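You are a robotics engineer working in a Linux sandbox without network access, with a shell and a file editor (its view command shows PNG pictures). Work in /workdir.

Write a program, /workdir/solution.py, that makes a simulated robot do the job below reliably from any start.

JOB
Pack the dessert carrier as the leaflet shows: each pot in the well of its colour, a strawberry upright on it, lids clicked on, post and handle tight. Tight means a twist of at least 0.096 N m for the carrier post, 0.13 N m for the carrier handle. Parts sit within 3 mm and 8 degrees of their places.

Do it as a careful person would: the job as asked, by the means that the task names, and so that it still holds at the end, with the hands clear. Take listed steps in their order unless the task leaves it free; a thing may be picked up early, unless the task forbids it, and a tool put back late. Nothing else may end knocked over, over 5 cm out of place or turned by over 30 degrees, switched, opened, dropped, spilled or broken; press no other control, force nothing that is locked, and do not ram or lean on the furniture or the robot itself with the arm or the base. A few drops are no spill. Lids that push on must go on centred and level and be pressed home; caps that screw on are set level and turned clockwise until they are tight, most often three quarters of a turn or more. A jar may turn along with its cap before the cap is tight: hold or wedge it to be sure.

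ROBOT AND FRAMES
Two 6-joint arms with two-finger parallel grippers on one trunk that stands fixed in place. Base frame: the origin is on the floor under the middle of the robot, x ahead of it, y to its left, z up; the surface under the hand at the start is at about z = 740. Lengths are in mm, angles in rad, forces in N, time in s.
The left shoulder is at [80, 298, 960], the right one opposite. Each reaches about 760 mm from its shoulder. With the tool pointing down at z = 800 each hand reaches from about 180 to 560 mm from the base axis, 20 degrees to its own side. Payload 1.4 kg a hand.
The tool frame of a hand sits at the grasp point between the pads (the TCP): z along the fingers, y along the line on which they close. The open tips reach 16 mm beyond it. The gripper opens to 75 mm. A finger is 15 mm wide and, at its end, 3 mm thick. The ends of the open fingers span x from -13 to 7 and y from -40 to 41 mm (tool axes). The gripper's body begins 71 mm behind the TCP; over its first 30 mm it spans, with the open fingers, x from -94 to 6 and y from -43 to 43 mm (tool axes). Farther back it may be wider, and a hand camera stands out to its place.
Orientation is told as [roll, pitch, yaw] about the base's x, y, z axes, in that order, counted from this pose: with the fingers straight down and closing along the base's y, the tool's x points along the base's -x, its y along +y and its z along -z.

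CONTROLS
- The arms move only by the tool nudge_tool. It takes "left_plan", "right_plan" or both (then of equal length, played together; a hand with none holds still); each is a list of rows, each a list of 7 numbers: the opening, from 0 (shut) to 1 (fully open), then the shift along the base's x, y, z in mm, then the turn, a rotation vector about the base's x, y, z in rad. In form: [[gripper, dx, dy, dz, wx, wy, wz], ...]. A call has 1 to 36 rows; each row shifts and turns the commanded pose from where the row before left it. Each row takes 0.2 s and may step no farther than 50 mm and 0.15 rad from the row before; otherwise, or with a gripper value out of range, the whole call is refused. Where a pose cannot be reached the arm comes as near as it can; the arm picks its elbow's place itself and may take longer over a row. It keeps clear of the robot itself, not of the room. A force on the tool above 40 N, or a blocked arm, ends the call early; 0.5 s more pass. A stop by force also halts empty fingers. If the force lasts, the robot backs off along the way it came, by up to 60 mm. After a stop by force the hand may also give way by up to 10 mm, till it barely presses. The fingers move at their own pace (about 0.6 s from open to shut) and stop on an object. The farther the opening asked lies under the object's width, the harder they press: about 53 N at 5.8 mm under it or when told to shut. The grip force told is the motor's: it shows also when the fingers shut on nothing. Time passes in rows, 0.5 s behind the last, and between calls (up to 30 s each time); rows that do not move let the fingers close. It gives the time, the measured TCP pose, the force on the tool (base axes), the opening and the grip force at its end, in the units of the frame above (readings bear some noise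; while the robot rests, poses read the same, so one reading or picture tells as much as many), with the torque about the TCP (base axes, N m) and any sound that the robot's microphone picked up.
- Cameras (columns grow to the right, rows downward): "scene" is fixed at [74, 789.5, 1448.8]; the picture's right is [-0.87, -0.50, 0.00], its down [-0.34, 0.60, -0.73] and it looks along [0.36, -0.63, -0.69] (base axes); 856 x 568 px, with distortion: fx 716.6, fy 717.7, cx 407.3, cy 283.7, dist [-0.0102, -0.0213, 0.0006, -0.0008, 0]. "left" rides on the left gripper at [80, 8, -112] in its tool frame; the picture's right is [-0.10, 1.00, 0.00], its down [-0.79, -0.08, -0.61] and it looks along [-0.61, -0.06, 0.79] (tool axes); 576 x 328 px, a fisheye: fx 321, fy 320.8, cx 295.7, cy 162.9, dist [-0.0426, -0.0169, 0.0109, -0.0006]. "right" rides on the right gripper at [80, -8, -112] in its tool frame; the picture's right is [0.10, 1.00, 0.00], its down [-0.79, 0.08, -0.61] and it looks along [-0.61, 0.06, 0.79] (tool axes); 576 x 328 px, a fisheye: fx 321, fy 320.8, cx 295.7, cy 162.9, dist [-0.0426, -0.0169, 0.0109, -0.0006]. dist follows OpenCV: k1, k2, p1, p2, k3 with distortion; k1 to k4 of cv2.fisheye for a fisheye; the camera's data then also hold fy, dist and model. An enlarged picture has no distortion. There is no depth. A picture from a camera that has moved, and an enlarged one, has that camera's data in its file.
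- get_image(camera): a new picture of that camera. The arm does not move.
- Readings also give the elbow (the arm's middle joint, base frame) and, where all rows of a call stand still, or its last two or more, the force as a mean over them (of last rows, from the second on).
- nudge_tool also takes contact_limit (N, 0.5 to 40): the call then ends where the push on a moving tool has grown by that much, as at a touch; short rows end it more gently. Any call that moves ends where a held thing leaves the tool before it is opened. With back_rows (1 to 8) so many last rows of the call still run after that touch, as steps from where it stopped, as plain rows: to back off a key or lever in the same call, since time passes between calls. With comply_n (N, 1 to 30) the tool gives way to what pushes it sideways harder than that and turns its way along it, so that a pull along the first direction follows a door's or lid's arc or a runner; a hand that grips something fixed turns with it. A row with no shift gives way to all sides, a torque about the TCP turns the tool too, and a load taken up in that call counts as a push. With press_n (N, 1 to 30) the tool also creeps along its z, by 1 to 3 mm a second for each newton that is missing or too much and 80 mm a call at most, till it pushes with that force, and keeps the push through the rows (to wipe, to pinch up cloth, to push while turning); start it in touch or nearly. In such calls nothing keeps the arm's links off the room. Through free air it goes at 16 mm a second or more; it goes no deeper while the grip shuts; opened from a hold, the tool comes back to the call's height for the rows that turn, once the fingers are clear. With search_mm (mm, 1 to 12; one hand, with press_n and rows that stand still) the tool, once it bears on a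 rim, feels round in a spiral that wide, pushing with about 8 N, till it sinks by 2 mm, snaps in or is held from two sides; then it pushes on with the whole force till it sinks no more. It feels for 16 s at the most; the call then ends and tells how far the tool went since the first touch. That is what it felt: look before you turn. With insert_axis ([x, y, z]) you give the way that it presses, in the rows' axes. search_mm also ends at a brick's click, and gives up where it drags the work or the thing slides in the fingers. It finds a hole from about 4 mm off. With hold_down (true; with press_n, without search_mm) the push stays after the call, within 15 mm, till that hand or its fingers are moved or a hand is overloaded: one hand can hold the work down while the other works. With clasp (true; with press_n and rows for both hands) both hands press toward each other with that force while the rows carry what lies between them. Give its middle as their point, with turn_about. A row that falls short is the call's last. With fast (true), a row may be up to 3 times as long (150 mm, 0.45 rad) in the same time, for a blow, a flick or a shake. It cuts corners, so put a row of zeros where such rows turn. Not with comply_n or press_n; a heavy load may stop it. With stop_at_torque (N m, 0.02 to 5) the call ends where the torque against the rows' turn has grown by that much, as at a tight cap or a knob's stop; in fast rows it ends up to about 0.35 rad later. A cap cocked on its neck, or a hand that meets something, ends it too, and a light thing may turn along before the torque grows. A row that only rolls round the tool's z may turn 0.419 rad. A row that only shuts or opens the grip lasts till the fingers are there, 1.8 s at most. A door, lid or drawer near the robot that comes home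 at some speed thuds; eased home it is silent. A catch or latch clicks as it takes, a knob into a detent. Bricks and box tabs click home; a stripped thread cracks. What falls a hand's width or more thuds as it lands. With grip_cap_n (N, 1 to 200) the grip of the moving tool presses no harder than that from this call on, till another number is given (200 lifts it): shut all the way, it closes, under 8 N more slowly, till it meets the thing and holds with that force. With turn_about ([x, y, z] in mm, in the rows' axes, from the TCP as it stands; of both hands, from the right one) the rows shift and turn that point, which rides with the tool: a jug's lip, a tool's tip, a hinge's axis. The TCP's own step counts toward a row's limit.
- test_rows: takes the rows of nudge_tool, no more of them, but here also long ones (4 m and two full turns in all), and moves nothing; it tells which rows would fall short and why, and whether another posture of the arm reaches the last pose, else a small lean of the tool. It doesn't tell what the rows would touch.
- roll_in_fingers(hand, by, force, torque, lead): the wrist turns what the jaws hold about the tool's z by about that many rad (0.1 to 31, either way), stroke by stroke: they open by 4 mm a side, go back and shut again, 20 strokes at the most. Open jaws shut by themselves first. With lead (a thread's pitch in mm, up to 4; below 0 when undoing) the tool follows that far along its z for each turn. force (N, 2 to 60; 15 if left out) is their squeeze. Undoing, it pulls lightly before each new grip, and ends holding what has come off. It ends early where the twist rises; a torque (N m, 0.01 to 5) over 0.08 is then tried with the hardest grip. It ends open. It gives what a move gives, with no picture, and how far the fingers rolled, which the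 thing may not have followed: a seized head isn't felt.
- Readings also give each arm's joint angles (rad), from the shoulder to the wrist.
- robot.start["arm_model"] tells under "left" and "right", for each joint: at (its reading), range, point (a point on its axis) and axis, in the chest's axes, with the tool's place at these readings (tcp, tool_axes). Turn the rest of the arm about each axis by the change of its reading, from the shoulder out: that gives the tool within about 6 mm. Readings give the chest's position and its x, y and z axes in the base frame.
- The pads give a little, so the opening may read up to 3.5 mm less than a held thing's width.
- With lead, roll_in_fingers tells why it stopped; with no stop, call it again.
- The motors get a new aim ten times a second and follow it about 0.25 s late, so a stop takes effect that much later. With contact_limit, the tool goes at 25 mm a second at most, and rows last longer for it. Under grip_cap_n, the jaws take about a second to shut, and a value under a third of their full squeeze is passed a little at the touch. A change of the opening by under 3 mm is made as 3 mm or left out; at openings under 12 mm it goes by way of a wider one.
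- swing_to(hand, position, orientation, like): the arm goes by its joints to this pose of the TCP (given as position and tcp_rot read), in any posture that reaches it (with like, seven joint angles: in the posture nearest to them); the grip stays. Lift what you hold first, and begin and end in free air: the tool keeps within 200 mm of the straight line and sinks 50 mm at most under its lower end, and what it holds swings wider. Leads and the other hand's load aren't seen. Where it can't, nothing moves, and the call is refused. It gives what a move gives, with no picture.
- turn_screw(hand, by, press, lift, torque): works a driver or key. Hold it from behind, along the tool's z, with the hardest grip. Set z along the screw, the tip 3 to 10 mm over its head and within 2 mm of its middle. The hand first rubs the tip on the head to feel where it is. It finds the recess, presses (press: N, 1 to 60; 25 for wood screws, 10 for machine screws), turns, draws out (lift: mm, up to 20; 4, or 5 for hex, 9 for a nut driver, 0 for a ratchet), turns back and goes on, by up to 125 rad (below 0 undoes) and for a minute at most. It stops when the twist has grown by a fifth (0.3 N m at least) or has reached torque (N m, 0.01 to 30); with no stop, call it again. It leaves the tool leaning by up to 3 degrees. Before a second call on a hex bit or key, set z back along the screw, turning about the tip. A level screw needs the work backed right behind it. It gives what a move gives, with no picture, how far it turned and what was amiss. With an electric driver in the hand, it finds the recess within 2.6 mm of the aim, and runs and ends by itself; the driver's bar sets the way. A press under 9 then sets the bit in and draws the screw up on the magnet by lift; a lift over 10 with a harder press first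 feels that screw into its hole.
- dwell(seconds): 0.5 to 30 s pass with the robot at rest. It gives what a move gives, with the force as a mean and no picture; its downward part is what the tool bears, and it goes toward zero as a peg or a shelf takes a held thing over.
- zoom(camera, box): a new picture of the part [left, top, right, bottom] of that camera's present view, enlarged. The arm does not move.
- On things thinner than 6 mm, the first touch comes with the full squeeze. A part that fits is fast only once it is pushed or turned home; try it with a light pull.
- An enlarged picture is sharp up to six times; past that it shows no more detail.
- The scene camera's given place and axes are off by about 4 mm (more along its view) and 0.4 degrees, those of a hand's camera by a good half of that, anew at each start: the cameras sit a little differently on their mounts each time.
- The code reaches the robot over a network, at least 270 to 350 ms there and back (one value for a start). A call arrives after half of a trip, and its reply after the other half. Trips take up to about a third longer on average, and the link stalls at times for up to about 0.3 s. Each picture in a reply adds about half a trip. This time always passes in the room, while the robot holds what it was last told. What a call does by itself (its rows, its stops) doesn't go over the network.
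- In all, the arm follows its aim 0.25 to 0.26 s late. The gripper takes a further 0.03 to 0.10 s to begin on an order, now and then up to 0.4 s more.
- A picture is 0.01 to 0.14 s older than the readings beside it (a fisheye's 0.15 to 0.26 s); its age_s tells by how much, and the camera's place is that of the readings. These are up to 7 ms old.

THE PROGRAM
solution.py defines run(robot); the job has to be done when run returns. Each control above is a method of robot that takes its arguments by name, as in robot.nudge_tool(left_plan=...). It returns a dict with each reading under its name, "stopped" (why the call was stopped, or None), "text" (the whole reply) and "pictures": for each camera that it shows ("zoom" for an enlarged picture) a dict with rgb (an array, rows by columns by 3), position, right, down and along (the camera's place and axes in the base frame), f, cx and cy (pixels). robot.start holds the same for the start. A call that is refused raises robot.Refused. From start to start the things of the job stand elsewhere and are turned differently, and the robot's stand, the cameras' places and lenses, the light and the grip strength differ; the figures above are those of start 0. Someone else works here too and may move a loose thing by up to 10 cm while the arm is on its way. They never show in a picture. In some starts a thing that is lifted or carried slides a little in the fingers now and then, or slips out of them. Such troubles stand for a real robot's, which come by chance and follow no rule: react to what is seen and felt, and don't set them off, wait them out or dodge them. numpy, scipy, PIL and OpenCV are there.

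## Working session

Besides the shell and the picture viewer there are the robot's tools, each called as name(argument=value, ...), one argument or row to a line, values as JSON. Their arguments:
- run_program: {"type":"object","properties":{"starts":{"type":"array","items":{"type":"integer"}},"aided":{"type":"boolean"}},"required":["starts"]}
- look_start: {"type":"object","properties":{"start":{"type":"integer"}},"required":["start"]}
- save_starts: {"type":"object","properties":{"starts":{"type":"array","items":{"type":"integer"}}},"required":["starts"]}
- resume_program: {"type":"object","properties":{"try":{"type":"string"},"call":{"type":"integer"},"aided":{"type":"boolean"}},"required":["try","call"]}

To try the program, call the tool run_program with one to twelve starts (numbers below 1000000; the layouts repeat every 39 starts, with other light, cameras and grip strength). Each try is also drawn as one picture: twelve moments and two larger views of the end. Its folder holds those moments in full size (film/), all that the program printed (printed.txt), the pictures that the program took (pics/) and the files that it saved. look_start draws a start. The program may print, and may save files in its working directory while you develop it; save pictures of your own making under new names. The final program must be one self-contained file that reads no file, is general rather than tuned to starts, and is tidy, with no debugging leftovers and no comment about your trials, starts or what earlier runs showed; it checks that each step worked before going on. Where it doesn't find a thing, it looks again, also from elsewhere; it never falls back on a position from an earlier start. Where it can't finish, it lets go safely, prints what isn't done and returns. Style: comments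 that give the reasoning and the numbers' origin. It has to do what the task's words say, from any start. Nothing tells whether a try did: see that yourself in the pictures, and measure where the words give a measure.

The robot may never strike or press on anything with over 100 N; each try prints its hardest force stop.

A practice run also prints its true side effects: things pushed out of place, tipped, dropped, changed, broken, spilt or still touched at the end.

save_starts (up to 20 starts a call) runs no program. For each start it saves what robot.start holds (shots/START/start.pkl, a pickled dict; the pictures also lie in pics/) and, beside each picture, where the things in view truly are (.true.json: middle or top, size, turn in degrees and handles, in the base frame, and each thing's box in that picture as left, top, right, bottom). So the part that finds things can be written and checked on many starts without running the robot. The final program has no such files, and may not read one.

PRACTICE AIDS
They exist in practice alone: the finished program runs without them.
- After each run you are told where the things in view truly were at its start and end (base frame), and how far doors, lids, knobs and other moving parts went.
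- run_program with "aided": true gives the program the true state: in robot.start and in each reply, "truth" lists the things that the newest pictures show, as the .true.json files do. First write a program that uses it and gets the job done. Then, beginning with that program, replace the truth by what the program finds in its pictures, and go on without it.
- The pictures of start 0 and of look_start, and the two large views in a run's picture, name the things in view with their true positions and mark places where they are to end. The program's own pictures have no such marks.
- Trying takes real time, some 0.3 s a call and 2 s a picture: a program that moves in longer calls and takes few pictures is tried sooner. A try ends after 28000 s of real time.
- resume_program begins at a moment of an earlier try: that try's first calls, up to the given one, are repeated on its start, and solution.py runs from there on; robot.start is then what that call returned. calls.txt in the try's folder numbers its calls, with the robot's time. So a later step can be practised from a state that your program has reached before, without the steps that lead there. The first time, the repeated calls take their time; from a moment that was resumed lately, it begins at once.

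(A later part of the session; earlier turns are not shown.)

```bash
cd /workdir && cat src/f_hands.py | head -c 29500
```

```text
# ------------------------------------------------------------------ handling

LEANS = np.array([-0.33, -0.18, 0.0, 0.13, 0.26, 0.4, 0.55, 0.7, 0.8, 0.89, 0.96, 1.08])
LEAN_COSTS = 8 * (LEANS - 0.26) ** 2  # a slight lean gives the best view and the most room behind the fingers
YAWS = np.linspace(0, 2 * np.pi, 36, endpoint=False)


class Grip(NamedTuple):
    """How a kind of thing is held, in mm and N."""
    low: float      # the finger tips' height over its underside
    depth: float    # the tool's z at which its axis crosses the pads
    width: float
    opening: float  # of the fingers on their way to it
    force: float
    yaws: tuple = tuple(YAWS)
    aside: float = 0.0  # from its axis to the pads, away from the camera


GRIPS = {BASE: Grip(18.5, 10, 8, 30, 200), POST: Grip(70, 3, 18, 44, 40), PACK: Grip(51, 4, 54, 75, 30),
         **dict.fromkeys(POTS.values(), Grip(32, 4, 54, 75, 20)), BERRY: Grip(4, 10, 27, 39, 4),
         LID: Grip(14, 8, 49.6, 70, 4), DISC: Grip(6, 9, 32, 56, 40),
         HANDLE: Grip(27, 7, 20, 42, 40, (0, np.pi)), LAID_HANDLE: Grip(3, 8, 17.5, 38, 40, (0, np.pi), 26)}
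# Where to try next when a part does not go into its hole: each try covers about 1.3 mm round itself.
PECKS = [np.zeros(3)] + [radius * heading((k + radius / 4) * np.pi / 3) for radius in (2.0, 3.8) for k in range(6)]
HAND_LENGTH = WRIST + TCP_FROM_WRIST[2]
LOOK_BACK = 70.0  # from this far back along the fingers the camera sees all of a thing and what is round it
# Lookouts (azimuth, reach, lean, turn) that cover an arm's half of the table, and others for a second look.
# The first shows the slab's corner, and the last what lies close to the slab.
LOOKOUTS = [(0.0, 190, 0, 1.3), (0.75, 200), (0.4, 330, 0.22), (-0.15, 340, 0.22), (-0.05, 190), (-0.75, 250), (-0.3, 210, 0, -1.1)]
OTHER_LOOKOUTS = [(0.3, 200, 0, -1.5), (1.2, 260), (0.9, 380, 0.2, -1.0), (0.1, 400, 0.2, 1.0),
                  (-0.2, 400, 0.2, -1.0), (-0.7, 400, 0.25), (-0.9, 330, 0.1, 1.2)]
BLOCKED = 100.0  # a cost that rules a pose out
TOUCH = 2.0  # N; enough to overcome the joints' uneven friction, and far under the 7 N that dents fruit


def grasp(grip, yaw, lean):
    """The tool's pose in the frame of an upright thing."""
    axes = hand_axes(yaw, lean)
    tips = finger(0, 1)[0] @ axes.T
    return pose(-axes @ [2.0, 0, grip.depth] * [1, 1, 0] + UP * (grip.low - tips[:, 2].min()) + grip.aside * heading(yaw), axes)


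def grasps(grip, yaws):
    return np.array([[grasp(grip, yaw, lean) for yaw in yaws] for lean in LEANS])


def backed(tool, distance):
    return tool @ pose((0, 0, -distance))


def raised(tools, height):
    return pose(UP * height) @ tools


def load_points(kind, hold):
    return apply(hold, np.vstack([body.points[::4] for body in kind.solids]))


class Hands(World):
    """Planning, and moving things from place to place."""

    def rate(self, arm, tools, opening, columns, way):
        """The cost of working at each of some poses; way(tools) lists the poses on the way there."""
        path = np.stack([tools, *way(tools)], -3)
        q = arm.solve(path)
        room = arm.room(q).min(-1)
        cost, fine = np.full(room.shape, BLOCKED), room > 0
        if fine.any():
            clear = self.clearance(arm, q[fine], hand_points(opening), columns).min(-1)
            cost[fine] = (np.where(clear > 2.5, (np.maximum(16 - clear, 0) / 7) ** 2, BLOCKED)
                          + (np.maximum(0.3 - room[fine], 0) / 0.25) ** 2 + 0.15 * q[fine][:, 0, ROLL] ** 2
                          + (np.maximum(0.9 - q[fine][:, 0, ELBOW], 0) / 0.1) ** 2)  # a stretched arm is hard to steer
        return cost

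    def hovering(self, arm, tools):
        """Where to look from before a grasp: further back, leaning no more than 0.55, the camera in front of the slab."""
        excess = np.maximum(np.arcsin(-tools[..., 2, 0]) - 0.55, 0)
        hover = backed(tools, LOOK_BACK + HAND_LENGTH)
        hover[..., :3, :3] = hover[..., :3, :3] @ turns(1, excess)
        hover = backed(hover, -HAND_LENGTH)
        hover[..., 2, 3] += HAND_LENGTH * excess
        hover[..., 0, 3] += np.maximum(SLAB_FRONT + 11 - (hover @ arm.mount)[..., 0, 3], 0)
        return hover

    def stacked(self, frame):
        """What is packed in the same well as a place: it lies between the fingers, and is no obstacle."""
        return [thing for thing in self.packed if norm(thing.seat[:2, 3]) > 20 > norm((thing.frame - frame)[:2, 3])]

    def rate_pick(self, arm, thing, tools):
        hover = self.hovering(arm, tools)
        costs = self.rate(arm, tools, GRIPS[thing.kind].opening, self.columns([thing, *self.stacked(thing.frame)]),
                          lambda t: [backed(t, 24), backed(t, 50), hover, raised(t, 35)])
        cameras = hover @ arm.mount
        _, down, along = np.einsum("...ji,...j->i...", cameras[..., :3, :3], thing.middle() - cameras[..., :3, 3])
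        return costs + 0.02 * abs(hover - backed(tools, LOOK_BACK))[..., 0, 3] + BLOCKED * (down / along < -0.42)

    def rate_put(self, arm, kind, target, tools, entry):
        return self.rate(arm, tools, GRIPS[kind].width + 9, self.columns(self.stacked(target)),
                         lambda t: [backed(t, 25), backed(t, 50), raised(t, entry / 2), raised(t, entry + 14)])

    @staticmethod
    def bulk(arm):
        """Points on the hand and on what it holds."""
        points = hand_points(max(arm.opening, arm.width))
        return np.vstack([points, load_points(arm.held.kind, arm.held.hold)]) if arm.held else points

    def roomy(self, arm, tool, clear):
        q = arm.solve(tool)
        return arm.room(q) > 0 and self.clearance(arm, q, self.bulk(arm), self.columns([arm.held])) > clear

    def travel(self, arm, goal, speed=46.0):
        """Go to a pose, rising on the way as far as it takes to stay clear of everything."""
        start, points, columns, best = arm.tool(), self.bulk(arm), self.columns([arm.held]), None
        # On a long way it keeps above all the loose parts, whether the map has them or not.
        drop = -min((points @ end[2, :3]).min() for end in (start, goal))
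        least = (TABLE + PACK.height + 20 + drop) * (norm(gap(goal, start)[:2]) > 60)
        for height in np.unique(np.maximum((0, 830, 865, 900, 940, 980, 1020), least)):
            up, over = arm.above(start, height), arm.above(goal, height)
            legs = [arm.line(start, up), arm.sweep(arm.solve(up), arm.solve(over)), arm.line(over, goal)]
            clear = self.clearance(arm, np.vstack(legs), points, columns)
            gone = np.r_[0, np.cumsum(norm(np.diff(arm.tool(np.vstack(legs))[:, :3, 3], axis=0)))]
            # Close quarters at either end can't be helped; away from the ends the hand needs 26 mm.
            short = (np.minimum(26, np.minimum(clear[0] + 0.12 * gone, clear[-1] + 0.12 * (gone[-1] - gone))) - clear).max()
            if best is None or short < best[0] - 1:
                best = short, legs
            if short < 3:
                break
        say("travel", arm.name, height, round(best[0], 1), goal[:3, 3])  # DEV
        arm.parked = False
        if not arm.glide(*best[1], speed=speed):
            raise Trouble(f"the {arm.name} arm did not get to its goal")

    def lookout(self, arm, azimuth, reach, lean=0.0, turn=0.0):
        """A pose high over the table; azimuth and turn count outward from straight ahead."""
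        return pose(arm.root * [1, 1, 0] + reach * heading(-arm.side * azimuth) + 1020 * UP,
                    hand_axes(-arm.side * (azimuth + turn), lean))

    def park(self, *arms):
        for arm in arms:
            if not arm.parked:
                self.travel(arm, self.lookout(arm, 0.5, 220))
                arm.parked = True

    def use(self, arm):
        self.park(*(other for other in self.arms if other is not arm))

    # -- finding things

    def scan(self, arm, places):
        self.use(arm)
        views = []
        for place in places:
            self.travel(arm, self.lookout(arm, *place))
            views.append(arm.look())
        return views

    def survey(self):
        """Look the table over, calibrate cameras and arms on the base, and map the things."""
        for arm in self.arms:
            arm.opening = OPEN
        views = []
        for arm in self.arms:
            views += self.scan(arm, LOOKOUTS)
            arm.calibrate_mount(views[-len(LOOKOUTS):][2:5])
        spotted = self.spot_base(views)
        for arm in self.arms * (not spotted):
            views += self.scan(arm, OTHER_LOOKOUTS)
        spotted = spotted or self.spot_base(views)
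        if not spotted:
            raise Trouble("the carrier base is not to be seen")
        self.base = Thing(BASE, max(spotted, key=lambda one: one[0])[1], 0)
        for _, frame, view in spotted:
            self.calibrate_on(view, frame)
        self.base.frame = calibrate(self.arms, self.base.frame)
        for arm in self.arms:
            self.use(arm)
            for turn, height, lean in ((-1.1, 1050, 0.3), (0, 1020, 0.25), (1.1, 1050, 0.3), (0, 1080, 0.0)):
                goal = self.eyeing(arm, self.base.frame[:3, 3], turn, height, lean)
                if goal is not None:
                    self.travel(arm, goal)
                    views.append(arm.look())
                    self.calibrate_on(views[-1], self.base.frame)
                    self.base.frame = calibrate(self.arms, self.base.frame)
        for view in views[0], views[len(LOOKOUTS)]:
            self.sight_slab(view)
        self.base.frame = calibrate(self.arms, self.base.frame)
        for view in views:
            view.frame = view.arm.tool(view.q) @ view.arm.mount
            self.note_bare(view)
        for view in views:
            keep("survey", view)  # DEV
            self.observe(view)
        self.map_scenery()
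        say("world", [(t.kind.name[:4], *map(int, t.frame[:3, 3]), t.trust) for t in self.sighted], self.base.frame[:2, 3])  # DEV

    @staticmethod
    def sight_slab(view):
        """The base alone leaves the map up to 2 cm adrift; the slab's corners, whose places are known, anchor it."""
        view.frame = view.arm.tool(view.q) @ view.arm.mount
        corner = pose((SLAB_FRONT, -view.arm.side * SLAB_END, 830))
        fit = Fit(lambda x: [(view, inv(view.frame) @ nudged(corner, x) @ inv(corner), [SLAB], [])],
                  [20, 20, 10, 0.02, 0.02, 0.03], (24, 12, 6, 3, 2))
        say("slab", round(fit.support, 2), fit.count, fit.x * DEG)  # DEV
        if fit.count > 50:
            note_sighting(view, nudged(corner, fit.x), fit.cover, corner)

    def eyeing(self, arm, point, turn, height, lean):
        """A pose with the camera at a height and a point in clear view; None if there is none within reach."""
        azimuth = np.arctan2(*(point - arm.root)[1::-1])
        for more in np.arange(0, 0.8, 0.1):
            axes = hand_axes(azimuth + turn * (1 - more), lean + more)
            ray = axes @ [-0.35, 0, 1]  # passes between the picture's edge and the finger tips
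            tool = pose(point + ray * (height - point[2]) / ray[2] - axes @ arm.mount[:3, 3], axes)
            if self.roomy(arm, tool, 25) and tool[2, 3] > 880:
                return tool
        return None

    @staticmethod
    def spot_base(views, least=0.6):
        for view in views:
            view.frame = view.arm.tool(view.q) @ view.arm.mount
        return [(*found, view) for view in views for found in BASE.spot(view, least)[:1]]

    def calibrate_on(self, view, guess):
        if norm(guess[:2, 3] - self.base.frame[:2, 3]) < 80:
            yaw = yaw_of(self.base.frame)
            guess = upright(*guess[:2, 3], yaw=yaw + wrap(yaw_of(guess) - yaw, BASE.period))
            fit = locate(view, BASE, guess, (20, 20, 0.15, 0.15), (12, 8, 5, 3, 2))
            say("cal", view.arm.name, round(fit.support, 2), fit.count, gap(fit.frame, self.base.frame) * DEG)  # DEV
            if fit.support > 0.5 and fit.count > 100:
                note_sighting(view, fit.frame, fit.cover)
                self.note_wells(view, fit.frame)

    def search(self, *kinds):
        """The things of some kinds on the table; if none is known, look round, and then from elsewhere."""
        for places in (LOOKOUTS, OTHER_LOOKOUTS):
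            for arm in sorted(self.arms, key=lambda one: one.parked):
                for place in places:
                    if not self.loose(*kinds):
                        self.observe(*self.scan(arm, [place]))
        if not self.loose(*kinds):
            raise Trouble(f"no {kinds[0].name} is to be seen")
        return self.loose(*kinds)

    def fit_base(self, view, unsure=None):
        """Fit the base, with all that is surely packed on it, to a view."""
        parts, to_camera, guess = [], inv(view.frame), self.base.frame
        for thing in [self.base] + [thing for thing in self.packed if thing is not unsure and thing.kind is not BERRY]:
            # Whatever stands on the base and overlaps it in the picture is in front of it.
            point = thing.middle() if thing is not self.base else 2 * guess[:3, 3] - view.frame[:3, 3]
            screens = self.screens(view, point, 1.5 * thing.kind.radius, [thing, self.base])
            parts.append((inv(guess) @ thing.frame, thing.kind.bodies, placed(screens, inv(thing.frame)) + thing.kind.own_screens))
        fit = Fit(lambda x: [(view, to_camera @ nudged(guess, x) @ seat, *rest) for seat, *rest in parts],
                  [4, 4, 3, 0.008, 0.008, 0.03])
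        fit.frame, fit.good = nudged(guess, fit.x), fit.support > 0.4 and fit.count >= 30
        say("base", round(fit.support, 2), fit.count, fit.x * DEG, np.sqrt(np.diag(fit.cover)) * DEG)  # DEV
        keep("base", view, fit.frame, [(t.kind.name, t.seat) for t in self.packed], view.arm.held and (view.arm.held.kind.name, view.arm.held.hold), fit.seen)  # DEV
        return fit

    def sight_base(self, view, unsure=None):
        """The base's pose as this very view has it, so that the arm's errors cancel in what is aimed at it."""
        fit = self.fit_base(view, unsure)
        if not fit.good:
            raise Trouble("the carrier base is not where it was")
        self.base.latest = fit.frame
        self.move_base(upright(*fit.frame[:2, 3], yaw=yaw_of(fit.frame)))
        self.note_wells(view, fit.frame)
        return fit.frame

    def resurvey(self):
        """Look the table over anew; the base too may have been moved."""
        views = [view for arm in self.arms for view in self.scan(arm, LOOKOUTS)]
        before, fits = self.base.frame, []
        for frame, view in [(before, view) for view in views] + [found[1:] for found in self.spot_base(views, 0.3)]:
            self.move_base(upright(*frame[:2, 3], yaw=yaw_of(before) + wrap(yaw_of(frame) - yaw_of(before), BASE.period)))
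            fits.append(self.fit_base(view))
        best = max(fits, key=lambda fit: fit.good * fit.count * fit.support)
        self.move_base(upright(*best.frame[:2, 3], yaw=yaw_of(best.frame)) if best.good else before)
        for view in views:
            self.observe(view)

    @staticmethod
    def sight_held(view):
        """Measure how the thing sits in the hand: the pads centre it, but it may slide down or tip between them.

        Gives how far, in mm, its underside has moved from where it was thought to be.
        """
        thing, to_camera, fits = view.arm.held, inv(view.arm.mount), []
        down = -view.arm.tool(view.q)[2, :3] * [1, 0, 1]
        for slide, tip, bodies in itertools.product((0, 4, 8, 13), (0, -0.14, 0.14), thing.kind.looks):
            guess = nudged(pose(), np.r_[slide * down, 0, tip, 0]) @ thing.hold
            fit = Fit(lambda x: [(view, to_camera @ nudged(pose(), x) @ guess, bodies, thing.kind.own_screens)],
                      [2, 0.6, 2, 0.01, 0.04, 0.01])
            fit.frame, fit.score = nudged(pose(), fit.x) @ guess, fit.score - 5 * bool(slide or tip)
            fits.append(fit)
        fit, before = best_fit(fits), thing.hold
        say("held", thing.kind.name, round(fit.support, 2), fit.count, gap(fit.frame, before) * DEG, fits.index(fit) // len(thing.kind.looks))  # DEV
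        keep("held " + thing.kind.name, view, fit.frame, fit.seen, before)  # DEV
        if fit.support > 0.4:
            thing.hold = fit.frame
        return norm(gap(thing.hold, before)[:3])

    # -- taking and putting

    def take(self, arm, thing, shape):
        """Take hold of a thing at the tool pose `shape` in its frame; False if it is not where it was thought."""
        self.use(arm)
        arm.opening, planned = GRIPS[thing.kind].opening, thing.frame
        self.travel(arm, self.hovering(arm, planned @ shape))
        view = arm.look()
        keep("hover " + thing.kind.name, view, thing.frame)  # DEV
        if thing in self.sighted:
            self.observe(view)
            if thing.view is not view:
                fit = self.sight(view, thing, (6, 1.5, 0.005, 0.1))
                say("unspotted", round(fit.support, 2), fit.count)  # DEV
                if not proven(thing.kind, fit):
                    self.forget(thing)
                    return False
                thing.latest = fit.frame
            thing.frame = thing.latest
        else:
            self.sight_base(view, thing)
        say("hover", thing.kind.name, gap(thing.frame, planned) * DEG)  # DEV
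        way = arm.solve(np.array([backed(thing.frame @ shape, back) for back in (0, 24, 50)]))
        if (norm(gap(thing.frame, planned)[:2]) > 12 or norm(gap(thing.frame, planned)[3:]) > 0.25
                or self.clearance(arm, way, self.bulk(arm), self.columns([thing, *self.stacked(thing.frame)])).min() < 0):
            return False
        if not self.reach_for(arm, thing, shape, (3, 2, 0.005, 0.03)):
            self.move(arm, self.hovering(arm, thing.frame @ shape), 20)
            return False
        if thing in self.sighted:
            self.note_lifted(thing)
            self.forget(thing)
        return True

    def reach_for(self, arm, thing, shape, spread, screens=()):
        """Close in on a thing, look again from just in front of it, and shut the fingers."""
        self.move(arm, backed(thing.frame @ shape, 24), 20)
        view, grip = arm.look(), GRIPS[thing.kind]
        fit = self.sight(view, thing, spread, screens)
        keep("near " + thing.kind.name, view, fit.frame, fit.seen)  # DEV
        say("near", round(fit.support, 2), fit.count, fit.x * DEG)  # DEV
        eye, rim = view.frame[:3, 3], apply(thing.frame, lathe([(thing.kind.radius, 0)]))
        hidden = eye[0] < SLAB_FRONT and SLAB.covers(eye, rim).any()
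        if fit.support > 0.35 and not hidden:
            thing.frame = fit.frame
        elif not hidden and (eye - thing.middle())[2] > 0.35 * norm(eye - thing.middle()):  # a grazing view proves nothing
            return False
        if grip.opening - grip.width < 18:
            arm.settle(backed(thing.frame @ shape, 18), within=1.5, tilt=0.03, height=4)
        self.move(arm, thing.frame @ shape, 12)
        miss = arm.settle(thing.frame @ shape, within=1.5, tilt=0.03, height=1.2)
        say("miss", miss * DEG) if norm(miss[:3]) > 3 else 0  # DEV
        if norm(miss[:3]) > 0.2 * thing.kind.height:
            return False
        if arm.q[ELBOW] > 0.8:  # a stretched arm would spring back
            arm.rest()
        arm.grip(0, grip.force)
        thing.hold = inv(arm.tool()) @ thing.frame
        off = apply(thing.hold, UP * (grip.low + 5))[1]
        say("grip", thing.kind.name, arm.width, arm.squeeze, round(off, 1), miss * DEG)  # DEV
        if not -7 < arm.width - grip.width < 4:
            arm.grip(grip.opening)
            return False
        thing.hold[1, 3] -= off  # the pads have centred it
        arm.held = thing
        return True

    def move(self, arm, goal, speed):
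        if not arm.glide(arm.line(arm.tool(), goal), speed=speed):
            raise Trouble(f"the {arm.name} arm did not get to its goal")

    def lift(self, arm, height=35):
        self.move(arm, raised(arm.tool(), height), 12)
        self.check_hold(arm)

    @staticmethod
    def check_hold(arm):
        if arm.width < GRIPS[arm.held.kind].width - 7:
            raise Trouble(f"the {arm.held.kind.name} slipped out")

    @staticmethod
    def put_poses(thing, target, yaws=YAWS):
        return np.array([target @ upright(0, 0, 0, yaw) @ inv(thing.hold) for yaw in yaws])

    @staticmethod
    def height_over(arm, target):
        return (arm.tool() @ arm.held.hold)[2, 3] - target[2, 3]

    def lower(self, arm, target, entry=0.0, within=2.0):
        """Set the held thing down at a pose; `entry` mm above it, it has to find a hole to within so many mm."""
        thing, place = arm.held, target[:3, 3]
        for tried, offset in enumerate(PECKS):
            if not tried or self.sight_held(arm.look()) > 2:
                self.move(arm, raised(target @ inv(thing.hold), entry + 6), 14)
            point = thing.hold[:3, 3]
            arm.aim(point, place + offset + UP * entry, within)
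            if not arm.dip(point, place[2] + max(entry - 6, -0.5), TOUCH):
                raise Trouble(f"the {thing.kind.name} met something on its way down")
            say("dip", offset[:2], gap(arm.tool() @ arm.held.hold, target) * DEG, arm.force)  # DEV
            # Hanging on the rim it reads up to 2.5 mm lower than it is, as the fingers and the links give.
            if not entry or self.height_over(arm, target) < entry - 3.8:
                break
            arm.dip(point, place[2] + entry + 6)
        else:
            raise Trouble(f"the {thing.kind.name} does not go into its place")
        if entry > 6:
            heights = np.linspace(self.height_over(arm, target), -0.5, int(entry / 6) + 3)[1:]
            path = np.array([arm.sunk(point, place + UP * height) for height in heights])
            if not arm.follow(path, False, arm.push(path[-1], TOUCH, point)):
                raise Trouble(f"the {thing.kind.name} met something on its way down")
            say("lower", gap(arm.tool() @ arm.held.hold, target) * DEG, arm.force)  # DEV
        self.check_hold(arm)

    def let_go(self, arm, back=50):
        thing, arm.held = arm.held, None
        thing.frame = arm.tool() @ thing.hold
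        arm.rest()
        arm.grip(min(arm.width + (8 if thing.kind is BERRY else 12), OPEN))
        self.move(arm, backed(arm.tool(), back), 16)
        return thing

    def free_places(self, radius, avoid=()):
        """Grid points where the table is bare and nothing stands within a radius."""
        free = cv2.distanceTransform(self.table_top().astype(np.uint8), cv2.DIST_L2, 5) * GRID_STEP > radius + 6
        for one in self.columns() + list(avoid):
            free &= beside(GRID, one) > radius + 24
        return GRID[free]

    def free_place(self, arm, towards, avoid):
        """The best pose on the table for the held thing: easy for this arm to put it in, and for another to take it from."""
        thing = arm.held
        places = self.free_places(thing.kind.radius, avoid)
        own, other = (norm(places - one.root[:2]) for one in (arm, towards))
        costs = (abs(other - 380) + 2 * np.maximum(own - 480, 0) + 0.2 * norm(places - arm.tool()[:2, 3])) / 100
        shapes, best = grasps(GRIPS[thing.kind], GRIPS[thing.kind].yaws[::1 + 2 * (not thing.kind.period)]), (BLOCKED, None)
        for tried in range(60):
            if not len(places) or best[0] < costs.min() + 1.5 + 0.2 * tried:
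                break
            target = upright(*places[costs.argmin()])
            rates = self.rate_put(arm, thing.kind, target, self.put_poses(thing, target), 10)
            for k in np.argsort(rates)[:9 if thing.kind.period else 1]:
                frame = target @ upright(0, 0, 0, YAWS[k])
                if costs.min() + rates[k] < best[0]:
                    again = (self.rate_pick(towards, thing, frame @ shapes) + LEAN_COSTS[:, None] / 4).min()
                    best = min(best, (costs.min() + rates[k] + again, frame), key=lambda one: one[0])
            far = norm(places - target[:2, 3]) > 35
            places, costs = places[far], costs[far]
        say("place", thing.kind.name, round(best[0], 1), tried, best[1] is not None and best[1][:2, 3])  # DEV
        if best[1] is None:
            raise Trouble(f"there is no room to put the {thing.kind.name} down")
        return best[1]

    def put_down(self, arm, towards=None, avoid=()):
        """Set the held thing on a free part of the table, within easy reach of an arm."""
        self.use(arm)
        thing, frame = arm.held, self.free_place(arm, towards or arm, avoid)
        self.travel(arm, raised(frame @ inv(thing.hold), 22))
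        self.check_hold(arm)
        self.sight_held(arm.look())
        self.lower(arm, frame)
        self.let_go(arm)
        thing.frame, thing.trust, thing.doubt = upright(*thing.frame[:2, 3], yaw=yaw_of(thing.frame)), 2.5, 3
        self.sighted.append(thing)

    def empty_hands(self, but=None):
        """Put down what the hands hold, except a thing of one kind; gives the arm that holds that."""
        for arm in self.arms:
            if arm.held and arm.held.kind is not but:
                self.put_down(arm)
        return next((arm for arm in self.arms if arm.held), None)

    def choose(self, costs, shapes, thing):
        """The arm and the grasp that cost least; costs go by arm, lean and yaw."""
        k, lean, yaw = np.unravel_index(costs.argmin(), costs.shape)
        say("plan", thing.kind.name, thing.frame[:3, 3], round(costs.min(), 1), k, LEANS[lean], yaw)  # DEV
        if costs.min() >= BLOCKED:
            raise Trouble(f"the {thing.kind.name} is out of reach")
        return self.arms[k], shapes[lean, yaw]

    def fetch(self, kind, uses=0.0, chosen=None):
        """Pick up a thing of a kind, or the chosen one; uses[arm, lean] is the cost of the work that it is wanted for.

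        What can't be picked up in a way that does for the work is first put down in a better place.
        """
        self.empty_hands()
        shapes = grasps(GRIPS[kind], GRIPS[kind].yaws)
        direct = (uses + np.tile(LEAN_COSTS, (2, 1)))[..., None]
        staged = np.full(direct.shape, direct.min() + 4) + LEAN_COSTS[:, None] / 8
        for _ in range(8):
            things = [one for one in self.sighted + self.packed if one is chosen] if chosen else self.search(kind)
            if not things:
                break
            picks = np.array([[self.rate_pick(arm, one, one.frame @ shapes) for arm in self.arms] for one in things])
            best = (picks + np.minimum(direct, staged)).min((1, 2, 3)).argmin()
            thing, pick = things[best], picks[best]
            if pick.min() >= BLOCKED and not chosen:
                self.make_room(thing)
                continue
            at_once = (pick + direct).min() <= (pick + staged).min()
            arm, shape = self.choose(pick + (direct if at_once else staged), shapes, thing)
            if self.take(arm, thing, shape):
                self.packed = [one for one in self.packed if one is not thing]
                self.lift(arm)
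                if at_once:
                    return arm
                self.put_down(arm, self.arms[direct.min((1, 2)).argmin()])
        raise Trouble(f"the {kind.name} could not be picked up")

    def light_things(self):
        return self.loose(PACK, *POTS.values(), BERRY, LID)

    def make_room(self, thing):
        """Set the nearest neighbour of a thing aside; if there is none, the sighting itself is likely false."""
        if thing.kind is LAID_HANDLE:  # or move the handle, by the end of its bar that is no good for passing it on
            shapes = grasps(GRIPS[LAID_HANDLE]._replace(aside=-29), (0, np.pi))
            costs = np.array([self.rate_pick(arm, thing, thing.frame @ shapes) for arm in self.arms])
            costs[:, LEANS < 0.4] = BLOCKED  # the fingers' backs would touch the stem
            if costs.min() < BLOCKED:
                arm, shape = self.choose(costs + LEAN_COSTS[:, None], shapes, thing)
                if self.take(arm, thing, shape):
                    self.lift(arm)
                    self.put_down(arm)
                return
        apart = {one: norm((one.frame - thing.frame)[:2, 3]) for one in self.light_things() if one.kind is not thing.kind}
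        other = min(apart, key=apart.get, default=None)
        if other is None or apart[other] > 150:
            self.forget(thing)
        else:
            self.put_down(self.fetch(other.kind, chosen=other), avoid=[column(Body(lathe([(130, 0)], thing.frame[:3, 3])))])
```

```bash
cd /workdir && cat src/f_hands.py | tail -c +29501; cat src/h_run.py; cat log_tail.py
```

```text
    def steps(self):
        """The leaflet's steps in their order, each with what it is to bring about."""
        def in_well(kind, colour):
            return lambda: self.put_in(kind, self.well(colour))

        return [("find the parts", self.survey),
                ("bring the base within reach", self.draw_base_near),
                ("put the post on", lambda: self.put_in(POST)),
                ("tighten the post", lambda: self.tighten(POST)),
                ("put the cool pack over the post", lambda: self.put_in(PACK)),
                *((f"put the {colour} pot in its well", in_well(POTS[colour], colour)) for colour in FLAVOURS),
                *((f"put a strawberry on the {colour} pot", in_well(BERRY, colour)) for colour in FLAVOURS),
                *((f"click a lid onto the {colour} pot", in_well(LID, colour)) for colour in FLAVOURS),
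                ("put the keeper disc on", lambda: self.put_in(DISC)),
                ("put the handle on", self.put_handle_on),
                ("tighten the handle", lambda: self.tighten(HANDLE)),
                ("draw the hands back", lambda: self.park(*self.arms))]

    def withdraw(self, keep_hold):
        """Get the hands clear after a step has failed; a part in hand is kept, or set down on the table."""
        for arm in self.arms:
            if arm.held and arm.width < GRIPS[arm.held.kind].width - 7:
                arm.held = None
            if arm.held and arm.held in (self.base, *self.packed):
                self.let_go(arm)
            if arm.tool()[2, 3] < 950:
                self.move(arm, arm.above(arm.tool(), 960), 14)
        for arm in self.arms:
            if arm.held and (not keep_hold or arm.held.kind in (DISC, LAID_HANDLE)):  # the disc would hide the base
                self.put_down(arm)

    def attempt(self, step):
        """Do a step; gives the last trouble if it fails.

        A part in hand gets a second try at once; all other tries begin with a fresh look at everything.
        """
        trouble = None
        for tried in range(TRIES):
            try:
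                if tried:
                    self.withdraw(keep_hold=tried % 2)
                if tried > any(arm.held for arm in self.arms) and self.base:
                    self.resurvey()
                step()
                return None
            except (Trouble, self.robot.Refused) as error:
                trouble = error
                say("TROUBLE", error)  # DEV
                print("T", len(LOG.L), error)  # DEV
        return trouble


TRIES = 5


def run(robot):
    packer = Packer(robot)
    steps = packer.steps()
    steps = dev_steps(packer, steps)  # DEV
    for index, (_, step) in enumerate(steps):
        trouble = packer.attempt(step)
        checkpoint(packer, _)  # DEV
        if trouble:
            try:
                packer.withdraw(keep_hold=False)
                packer.park(*packer.arms)
            except (Trouble, robot.Refused) as error:
                print(f"The hands could not be drawn back: {error}.")
            print(f"Stopped because {trouble}. Not done: {'; '.join(name for name, _ in steps[index:])}.")
            return
    print("The carrier is packed.")


import pickle as _pk, time as _tm, traceback as _tb
np.set_printoptions(linewidth=200,suppress=True,precision=2)
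class _Log:
    def __init__(s,r): s._r=r; s.start=r.start; s.Refused=r.Refused; s.L=[('start',{},r.start)]; s.f=open('dev.txt','w'); s.k=open('keep.pkl','wb')
    def __getattr__(s,n):
        f=getattr(s._r,n)
        def g(**k):
            r=f(**k); s.L.append((n,k,{a:b for a,b in r.items() if a not in('pictures','text')}))
            if r.get('stopped'): s.say('STOPPED',n,r['stopped'])
            if r.get('heard'): s.say('SOUND',r['heard'])
            if 'short by' in r.get('text',''): s.say('SHORT',r['text'][r['text'].index('short by')-90:][:120])
            return r
        return g
    def say(s,*a): print(len(s.L)-1,*a,file=s.f,flush=True)
DEG=np.array([1,1,1,57.3,57.3,57.3])
def keep(tag,v,*more): _pk.dump((f'{len(LOG.L)-1} '+tag,v.arm.name,v.picture,v.q,v.opening,v.arm.mount.copy(),v.arm.errors.copy(),v.arm.table,*more),LOG.k)
_run=run
def run(robot):
    global say,KEEP,LOG
    L=LOG=_Log(robot); say=L.say; KEEP=[]; t=_tm.time()
    if RESUME.endswith('.pkl'):
        def init(s,r):
            s.__dict__.update(restore(RESUME).__dict__)
            for a in s.arms: a.snapped=False; a.aimed=getattr(a,'aimed',a.forward(a.command))
        Packer.__init__=init
    try: _run(L)
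    except Exception: say(_tb.format_exc()); print(_tb.format_exc()[-700:])
    finally:
        _pk.dump(L.L,open('log.pkl','wb')); L.k.close(); print('real',round(_tm.time()-t),'cpu',round(_tm.process_time()),'calls',len(L.L),'MB',__import__('resource').getrusage(0).ru_maxrss//1024)

import copyreg as _cr, os as _os
class _P(_pk.Pickler):
    def persistent_id(s,o):
        if o is LOG: return ('robot',)
        if isinstance(o,Kind): return ('kind',_KINDS.index(o))
        if isinstance(o,type) and o.__name__ in globals() and globals()[o.__name__] is o and o.__module__==Kind.__module__: return ('cls',o.__name__)
        if isinstance(o,View): return ('none',)
class _U(_pk.Unpickler):
    def persistent_load(s,p): return {'robot':lambda:LOG,'kind':lambda:_KINDS[p[1]],'cls':lambda:globals()[p[1]],'none':lambda:None}[p[0]]()
_KINDS=[BASE,POST,PACK,*POTS.values(),BERRY,LID,DISC,LAID_HANDLE,HANDLE]+[k for k in list(globals().values()) if isinstance(k,Kind)]
def checkpoint(W,tag):
    say('CKPT',tag,LOG.L[-1][2].get('t')); W.dev_last=tag
    with open(f'ck_{len(LOG.L)-1}.pkl','wb') as f: _P(f).dump(W)
def restore(path): return _U(open(path,'rb')).load()
```

```bash
cd /workdir && cat src/g_job.py
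```

```text
# ------------------------------------------------------------------- the job

class Fitting(NamedTuple):
    """How a part goes on, in mm: its seat's height in the base's frame, and heights above that seat."""
    seat: float
    clear: float   # to pass over what it goes onto
    entry: float   # where it meets the rim of its hole
    within: float  # how exactly it has to be aimed there
    slack: float = 3.0  # how far from its seat it may be seen afterwards


FITTINGS = {POST: Fitting(PLATE_TOP, 12, 12, 0.7), PACK: Fitting(PLATE_TOP, 121, POST_SHOULDER, 1.0),
            **dict.fromkeys(POTS.values(), Fitting(PLATE_TOP, 12.3, 9.4, 1.5)),
            BERRY: Fitting(PLATE_TOP + FLUFF_TOP, 8.5, 0, 0.9, 2.2), LID: Fitting(PLATE_TOP + 51, 31, 9, 0.8),
            DISC: Fitting(106.3, 29, 29, 0.7, 7), HANDLE: Fitting(124.3, 12, 12, 0.7)}
# N m: half as much again as the job asks, since the joints' friction blurs the reading.
TWIST = {POST: 0.17, HANDLE: 0.2}
# rad a row. A stop comes a row late: on the smooth post the pads slip, but the handle has to be turned slowly.
TURN_STEP = {POST: 0.088, HANDLE: 0.035}
LEAST_TURN = 6 * np.pi  # both threads run for four turns: what sticks much sooner is cocked, not tight
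BASE_WEIGHT = 7.5  # N


def strokes(costs):
    """From the costs of the poses at YAWS: the cost and the angle of the best clockwise stroke from each."""
    worst = np.maximum.accumulate([np.roll(costs, k, axis=-1) for k in range(19)])[1:]
    scores = np.moveaxis(worst, 0, -1) + 0.3 * np.arange(17, -1, -1)
    return scores.min(-1), YAWS[scores.argmin(-1) + 1]


class Packer(Hands):
    """The steps of the leaflet."""

    def sweeping(self, shift):
        """The ground that the base sweeps on a shift."""
        centre, *plan = column(self.base.solids()[0])
        return [(centre + share * shift, *plan) for share in np.linspace(0, 1, 8)]

    def base_site(self):
        """The shift that brings the base within easy reach of both arms, and the things that lie in its way."""
        plate, light = column(self.base.solids()[0]), self.light_things()
        taken = ~self.table_top() & (norm(GRID - plate[0]) < 420) & (beside(GRID, plate) > 14)
        for thing in light:
            taken &= norm(GRID - thing.frame[:2, 3]) > thing.kind.radius + 16
        points = np.vstack([[thing.frame[:2, 3] for thing in light] or np.zeros((0, 2)), GRID[taken]])
        needed = np.r_[[thing.kind.radius + 12 for thing in light], np.full(taken.sum(), 6)]
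        needed = np.minimum(needed, beside(points, plate) - 2)  # what is close already may stay so
        best = np.inf, None
        for shift in sorted(around(240)[::3, ::3].reshape(-1, 2), key=norm):
            reach = np.array([norm(plate[0] + shift - arm.root[:2]) for arm in self.arms])
            # Beyond 470 mm an arm can't give the handle half a turn; each thing moved is some risk.
            cost = ((np.maximum(reach - 450, 0) / 60) ** 2).sum() + 20 * (reach.min() > 470) + 1.5 * shift.any() + norm(shift) / 200
            if cost < best[0]:
                met = np.min([beside(points, one) for one in self.sweeping(shift)], 0) < needed
                if not met[len(light):].any() and cost + 1.5 * met.sum() < best[0]:
                    best = cost + 1.5 * met.sum(), (shift, list(itertools.compress(light, met)))
        say("site", round(best[0], 1), plate[0], best[1][0], [t.kind.name for t in best[1][1]])  # DEV
        return best[1]

    def draw_base_near(self):
        """If the base stands too far off, clear its way and carry it by its stud, just off the table."""
        self.empty_hands()
        shapes = grasps(GRIPS[BASE], YAWS)
        for _ in range(4):
            shift, in_way = self.base_site()
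            if not shift.any():
                return
            goal = shifted(self.base.frame, [*shift, 0])
            for thing in in_way:
                self.put_down(self.fetch(thing.kind, chosen=thing), avoid=self.sweeping(shift))
            costs = np.array([self.rate_pick(arm, self.base, self.base.frame @ shapes)
                              + self.rate(arm, goal @ shapes, OPEN / 2, self.columns([self.base]), lambda t: [backed(t, 60)])
                              for arm in self.arms])
            arm, shape = self.choose(costs + LEAN_COSTS[:, None], shapes, self.base)
            if self.take(arm, self.base, shape):
                self.note_lifted(self.base)
                start, end = arm.tool(), shifted(arm.tool(), [*shift, 0])
                stations = [start, raised(start, 10), raised(end, 10), end]
                path = np.vstack([arm.q, arm.q, *(arm.line(*leg) for leg in itertools.pairwise(stations))])
                path = np.vstack([path, path[-1], path[-1]])
                borne = np.minimum(np.arange(len(path)), np.arange(len(path))[::-1]).clip(0, 3) / 3
                bear = [arm.push(q, -BASE_WEIGHT * share, self.base.hold[:3, 3]) for q, share in zip(path, borne)]
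                done = arm.follow(path, False, bear)
                say("carried", done, gap(arm.tool(), end) * DEG, arm.force, arm.width)  # DEV
                self.let_go(arm, 70)
                self.move_base(upright(*self.base.frame[:2, 3], yaw=yaw_of(self.base.frame)))
                self.sight_base(arm.look())
                if norm(gap(self.base.frame, goal)[:2]) < 15:
                    return
        raise Trouble("the carrier base could not be brought within reach")

    def rate_seat(self, arm, kind, seat, tools):
        """The cost of putting a part on its seat from each of some poses, and of its first turn if it has a thread."""
        costs = self.rate_put(arm, kind, self.base.frame @ seat, tools, FITTINGS[kind].clear)
        return strokes(costs)[0] if kind in TWIST else costs

    def uses(self, kind, seat):
        tools = self.base.frame @ seat @ grasps(GRIPS[kind], YAWS)
        blind = (kind is PACK) * (LEANS > 0.6)  # from over the post, a camera that leans more looks past the base
        return np.array([self.rate_seat(arm, kind, seat, tools).min(1) + BLOCKED * blind for arm in self.arms])

    def best_turn(self, arm, kind, seat, tools):
        """Which of the poses at YAWS is best for putting a part on its seat."""
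        # Most of the base is in view when the camera looks inward over the well.
        costs = self.rate_seat(arm, kind, seat, tools) - 0.01 * (tools[:, :3, 0] @ self.base.frame[:3, :3] @ (seat[:3, 3] * [1, 1, 0]))
        say("put", round(costs.min(), 1), costs.argmin())  # DEV
        if costs.min() > BLOCKED - 1:
            raise Trouble(f"the place of the {kind.name} is out of reach")
        return costs.argmin()

    def sight_under(self, view, thing):
        """The base's pose for the work with a part; the disc hides it, so there the sighting before has to do."""
        return self.base.latest if thing.kind is DISC else self.sight_base(view, thing)

    def present(self, arm, seat):
        """Bring the held part over its seat and measure both; gives the pose to put it in."""
        thing, target = arm.held, self.base.frame @ seat
        tools = self.put_poses(thing, target)
        k = self.best_turn(arm, thing.kind, seat, tools)
        hover = raised(tools[k], FITTINGS[thing.kind].clear + 16)
        self.travel(arm, hover if thing.kind is DISC else self.overlooking(arm, hover, target))
        self.check_hold(arm)
        view = arm.look()
        self.sight_held(view)
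        target = self.sight_under(view, thing) @ seat @ upright(0, 0, 0, YAWS[k])
        hover = raised(target @ inv(thing.hold), FITTINGS[thing.kind].clear + 14)
        if norm(gap(hover, arm.tool())[:2]) > 4:
            self.move(arm, hover, 25)
        return target

    def rehearse(self, kind, seat, uses):
        """Sight the base with an empty hand from where the part will be put on; that arm alone is then fit for it."""
        part = self.search(kind)[0]
        picks = [self.rate_pick(arm, part, part.frame @ grasps(GRIPS[kind], YAWS)).min(1).clip(0, 4) for arm in self.arms]
        k, lean = np.unravel_index((uses + picks + LEAN_COSTS).argmin(), uses.shape)
        arm, tools = self.arms[k], self.base.frame @ seat @ grasps(GRIPS[kind], YAWS)[lean]
        self.use(arm)
        arm.opening = OPEN
        hover = raised(tools[self.best_turn(arm, kind, seat, tools)], FITTINGS[kind].clear + 16)
        self.travel(arm, self.overlooking(arm, hover, self.base.frame))
        self.sight_base(arm.look())
        uses[1 - k] = BLOCKED

    def overlooking(self, arm, tool, target):
        """The pose drawn back toward its camera's side until the camera sees the base under the target."""
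        foot, back = np.r_[target[:2, 3], TABLE + PLATE_TOP], tool[:3, 0] * [1, 1, 0]
        for _ in range(10):
            _, down, along = apply(inv(tool @ arm.mount), foot)
            further = shifted(tool, 10 * back / norm(back))
            if down / along > -0.33 or not self.roomy(arm, further, 12):
                break
            tool = further
        return tool

    def release(self, arm, seat):
        """Let go of a part at its seat, and see that it has come to rest there."""
        thing = self.let_go(arm, 60)
        thing.seat = seat @ upright(0, 0, 0, yaw_of(thing.frame) - yaw_of(self.base.frame))
        thing.frame = self.base.frame @ thing.seat
        self.packed.append(thing)
        if thing.kind in TWIST:
            return
        view = arm.look()
        base = self.sight_under(view, thing)
        thing.frame = base @ thing.seat
        fit = self.sight(view, thing, (3, 2, 0.01, 0))
        if fit.support < 0.55:
            fit = best_fit([fit, self.sight(view, thing, (8, 5, 0.1, 0), reaches=(24, 12, 6, 3, 2))])
        miss = gap(inv(base) @ fit.frame, thing.seat)
        say("CHECK", thing.kind.name, round(fit.support, 2), fit.count, miss * DEG)  # DEV
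        keep("check " + thing.kind.name, view, fit.frame, fit.seen)  # DEV
        if fit.support < 0.35:
            self.packed.remove(thing)
            raise Trouble(f"the {thing.kind.name} has not stayed in its place")
        if norm(miss[:2]) > FITTINGS[thing.kind].slack or miss[2] > 4.5 or norm(miss[3:5]) > 0.1:
            thing.seat = nudged(thing.seat, miss)
            self.move_base(self.base.frame)
            raise Trouble(f"the {thing.kind.name} is not well in its place")

    def put_in(self, kind, at=(0, 0)):
        """Put a part on its seat: the one in hand or askew there from a try before, or else one from the table."""
        fitting = FITTINGS[kind]
        seat = pose((*at[:2], fitting.seat))
        arm = self.empty_hands(but=kind)
        if arm is None:
            askew = next((one for one in self.packed if one.kind is kind and norm((one.seat - seat)[:2, 3]) < 30), None)
            uses = self.uses(kind, seat)
            if kind is DISC and not askew:
                self.rehearse(kind, seat, uses)
            arm = self.fetch(kind, uses, askew)
        target = self.present(arm, seat)
        arm.snapped = False
        self.lower(arm, target, fitting.entry, fitting.within)
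        if kind is LID:
            self.click(arm, target)
        elif kind in TWIST:
            self.start_thread(arm, target)
        elif self.height_over(arm, target) > 3:
            raise Trouble(f"the {kind.name} does not go all the way down")
        self.release(arm, seat)

    def click(self, arm, target):
        """Press a lid home, which takes about 12 N. On its pot it no longer bends, so it can be gripped firmly."""
        point = arm.held.hold[:3, 3]
        arm.grip(0, 25)
        for force in (6, 9, 12, 15, 18, 22):
            if not arm.snapped and self.height_over(arm, target) > -6:
                q = arm.dipped(point, apply(arm.tool(), point)[2] - 1)
                arm.follow([q, q], False, arm.push(q, force, point))
                say("press", force, gap(arm.tool() @ arm.held.hold, target) * DEG, arm.force, arm.width, arm.snapped)  # DEV
        if not arm.snapped:
            raise Trouble("the lid does not click on")

    def turn(self, arm, target, push):
        """Turn the held part clockwise as far as the arm goes; gives the angle at which it came tight, if it did."""
        thing = arm.held
        now = arm.tool() @ thing.hold
        target = pose((*target[:2, 3], now[2, 3] - 0.3), target[:3, :3]) @ upright(0, 0, 0, yaw_of(now) - yaw_of(target))
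        angle = strokes(self.rate(arm, self.put_poses(thing, target), GRIPS[thing.kind].width + 9, self.columns([thing]),
                                  lambda t: [backed(t, 25), backed(t, 60)]))[1][0]
        path = arm.solve(self.put_poses(thing, target, -np.linspace(0, angle, int(angle / TURN_STEP[thing.kind]) + 2)[1:]))
        done = arm.follow(path, False, [arm.push(q, push, thing.hold[:3, 3]) for q in path], stop_at_torque=TWIST[thing.kind])
        say("turn", round(np.degrees(angle)), done, gap(arm.tool() @ thing.hold, target) * DEG, arm.force, arm.torque, arm.width, arm.reply[arm.name + "_torque"], (arm.command - arm.q) * 1e3)  # DEV
        turned = abs(gap(arm.tool() @ thing.hold, target)[5])
        thing.turned += turned
        return np.inf if done else turned

    def start_thread(self, arm, target):
        arm.held.turned = 0.0
        self.turn(arm, target, 4)
        before = self.height_over(arm, target)
        point = arm.held.hold[:3, 3]
        arm.follow([arm.dipped(point, target[2, 3] + before + 7)] * 2, False)
        say("pull", round(before, 1), round(self.height_over(arm, target), 1), arm.force)  # DEV
        if self.height_over(arm, target) > before + 4.5:
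            raise Trouble(f"the {arm.held.kind.name} has not caught its thread")

    def tighten(self, kind):
        """Turn a part on, stroke by stroke, until it has come tight and a fresh stroke finds it so at once."""
        self.empty_hands()
        thing = next(one for one in self.packed if one.kind is kind)
        shapes, angles = grasps(GRIPS[kind], YAWS), [np.inf]
        for _ in range(24):
            costs = np.array([strokes(self.rate_pick(arm, thing, thing.frame @ shapes))[0] for arm in self.arms])
            arm, shape = self.choose(costs + LEAN_COSTS[:, None] + BLOCKED * ~np.isin(YAWS, GRIPS[kind].yaws), shapes, thing)
            if self.take(arm, thing, shape):
                angles.append(self.turn(arm, thing.frame, 3))
                self.let_go(arm, 40)
                thing.seat = pose(thing.seat[:3, 3]) @ upright(0, 0, 0, yaw_of(thing.frame) - yaw_of(self.base.frame))
                self.move_base(self.base.frame)
                if angles[-2] < np.inf and angles[-1] < 0.45 and thing.turned > LEAST_TURN:
                    return
        raise Trouble(f"the {kind.name} does not come tight")

    def stand_handle(self):
        """The handle lies on its side. One hand holds it up by its bar's end, and the other takes it from the top."""
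        giver = self.fetch(LAID_HANDLE)
        taker = self.arms[giver is self.arms[0]]
        self.sight_held(giver.look())
        hold = giver.held.hold @ HANDLE_LYING
        # The taker's fingers widen away from its camera, so the camera goes to the giver's end of the bar.
        shape = grasp(GRIPS[HANDLE], np.pi * (inv(hold)[0, 3] > 0), 0.0)
        meeting = self.meeting({giver: inv(hold), taker: shape})
        self.travel(giver, meeting @ inv(hold))
        self.check_hold(giver)
        handle = Thing(HANDLE, giver.tool() @ hold, 0)
        taker.opening = GRIPS[HANDLE].opening
        self.travel(taker, backed(handle.frame @ shape, 140))
        self.move(taker, backed(handle.frame @ shape, LOOK_BACK), 25)
        fingers = placed(hand_screens(giver.width), giver.tool())
        view = taker.look()
        fit = locate(view, HANDLE, handle.frame, (4, 4, 0.02, 0.02), (14, 8, 4, 2), fingers)
        say("offer", round(fit.support, 2), fit.count, fit.x * DEG)  # DEV
        keep("offer", view, fit.frame, fit.seen)  # DEV
        handle.frame = fit.frame
        if not self.reach_for(taker, handle, shape, (2, 2, 0.01, 0.02), fingers):
            raise Trouble("the handle could not be passed from hand to hand")
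        self.kinds = KINDS + [HANDLE]
        self.let_go(giver, 110)
        self.park(giver)
        uses = self.uses(HANDLE, pose(UP * FITTINGS[HANDLE].seat))
        say("uses", uses)  # DEV
        if uses[self.arms.index(taker), LEANS == 0] > uses.min() + 2:
            self.put_down(taker, self.arms[uses.min(1).argmin()])

    def put_handle_on(self):
        if self.wanted(HANDLE) and self.search(HANDLE, LAID_HANDLE)[0].kind is LAID_HANDLE:
            self.stand_handle()
        self.put_in(HANDLE)

    def meeting(self, shapes):
        """A pose in the air that both arms can hold, each from its own side."""
        axes = np.array([rot(yaw * UP) @ rot([roll, 0, 0]) @ rot([0, pitch, 0]) for yaw in YAWS[::2]
                         for roll in np.arange(-1.2, 1.3, 0.3) for pitch in (-0.5, -0.25, 0, 0.25, 0.5)])
        frames = np.array([pose((x, y, z), one) for x in (300, 360, 420) for y in (-80, 0, 80) for z in (950, 1000) for one in axes])
        room, apart = np.inf, 0
        for arm, shape in shapes.items():
            for back in (0, 140):
                room = np.minimum(room, arm.room(arm.solve(backed(frames @ shape, back))))
            apart = apart - arm.side * (frames @ shape @ pose(-TCP_FROM_WRIST))[:, 1, 3]
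        score = 2.5 * np.minimum(room, 0.3) + np.minimum(apart - 200, 0) / 300 + 0.1 * frames[:, 2, 2]
        for k in np.argsort(-score)[:200]:
            if room[k] > 0 and all(self.roomy(arm, frames[k] @ shape, 29) for arm, shape in shapes.items()):
                say("meeting", frames[k], room[k], apart[k])  # DEV
                return frames[k]
        raise Trouble("the hands can't meet")
```

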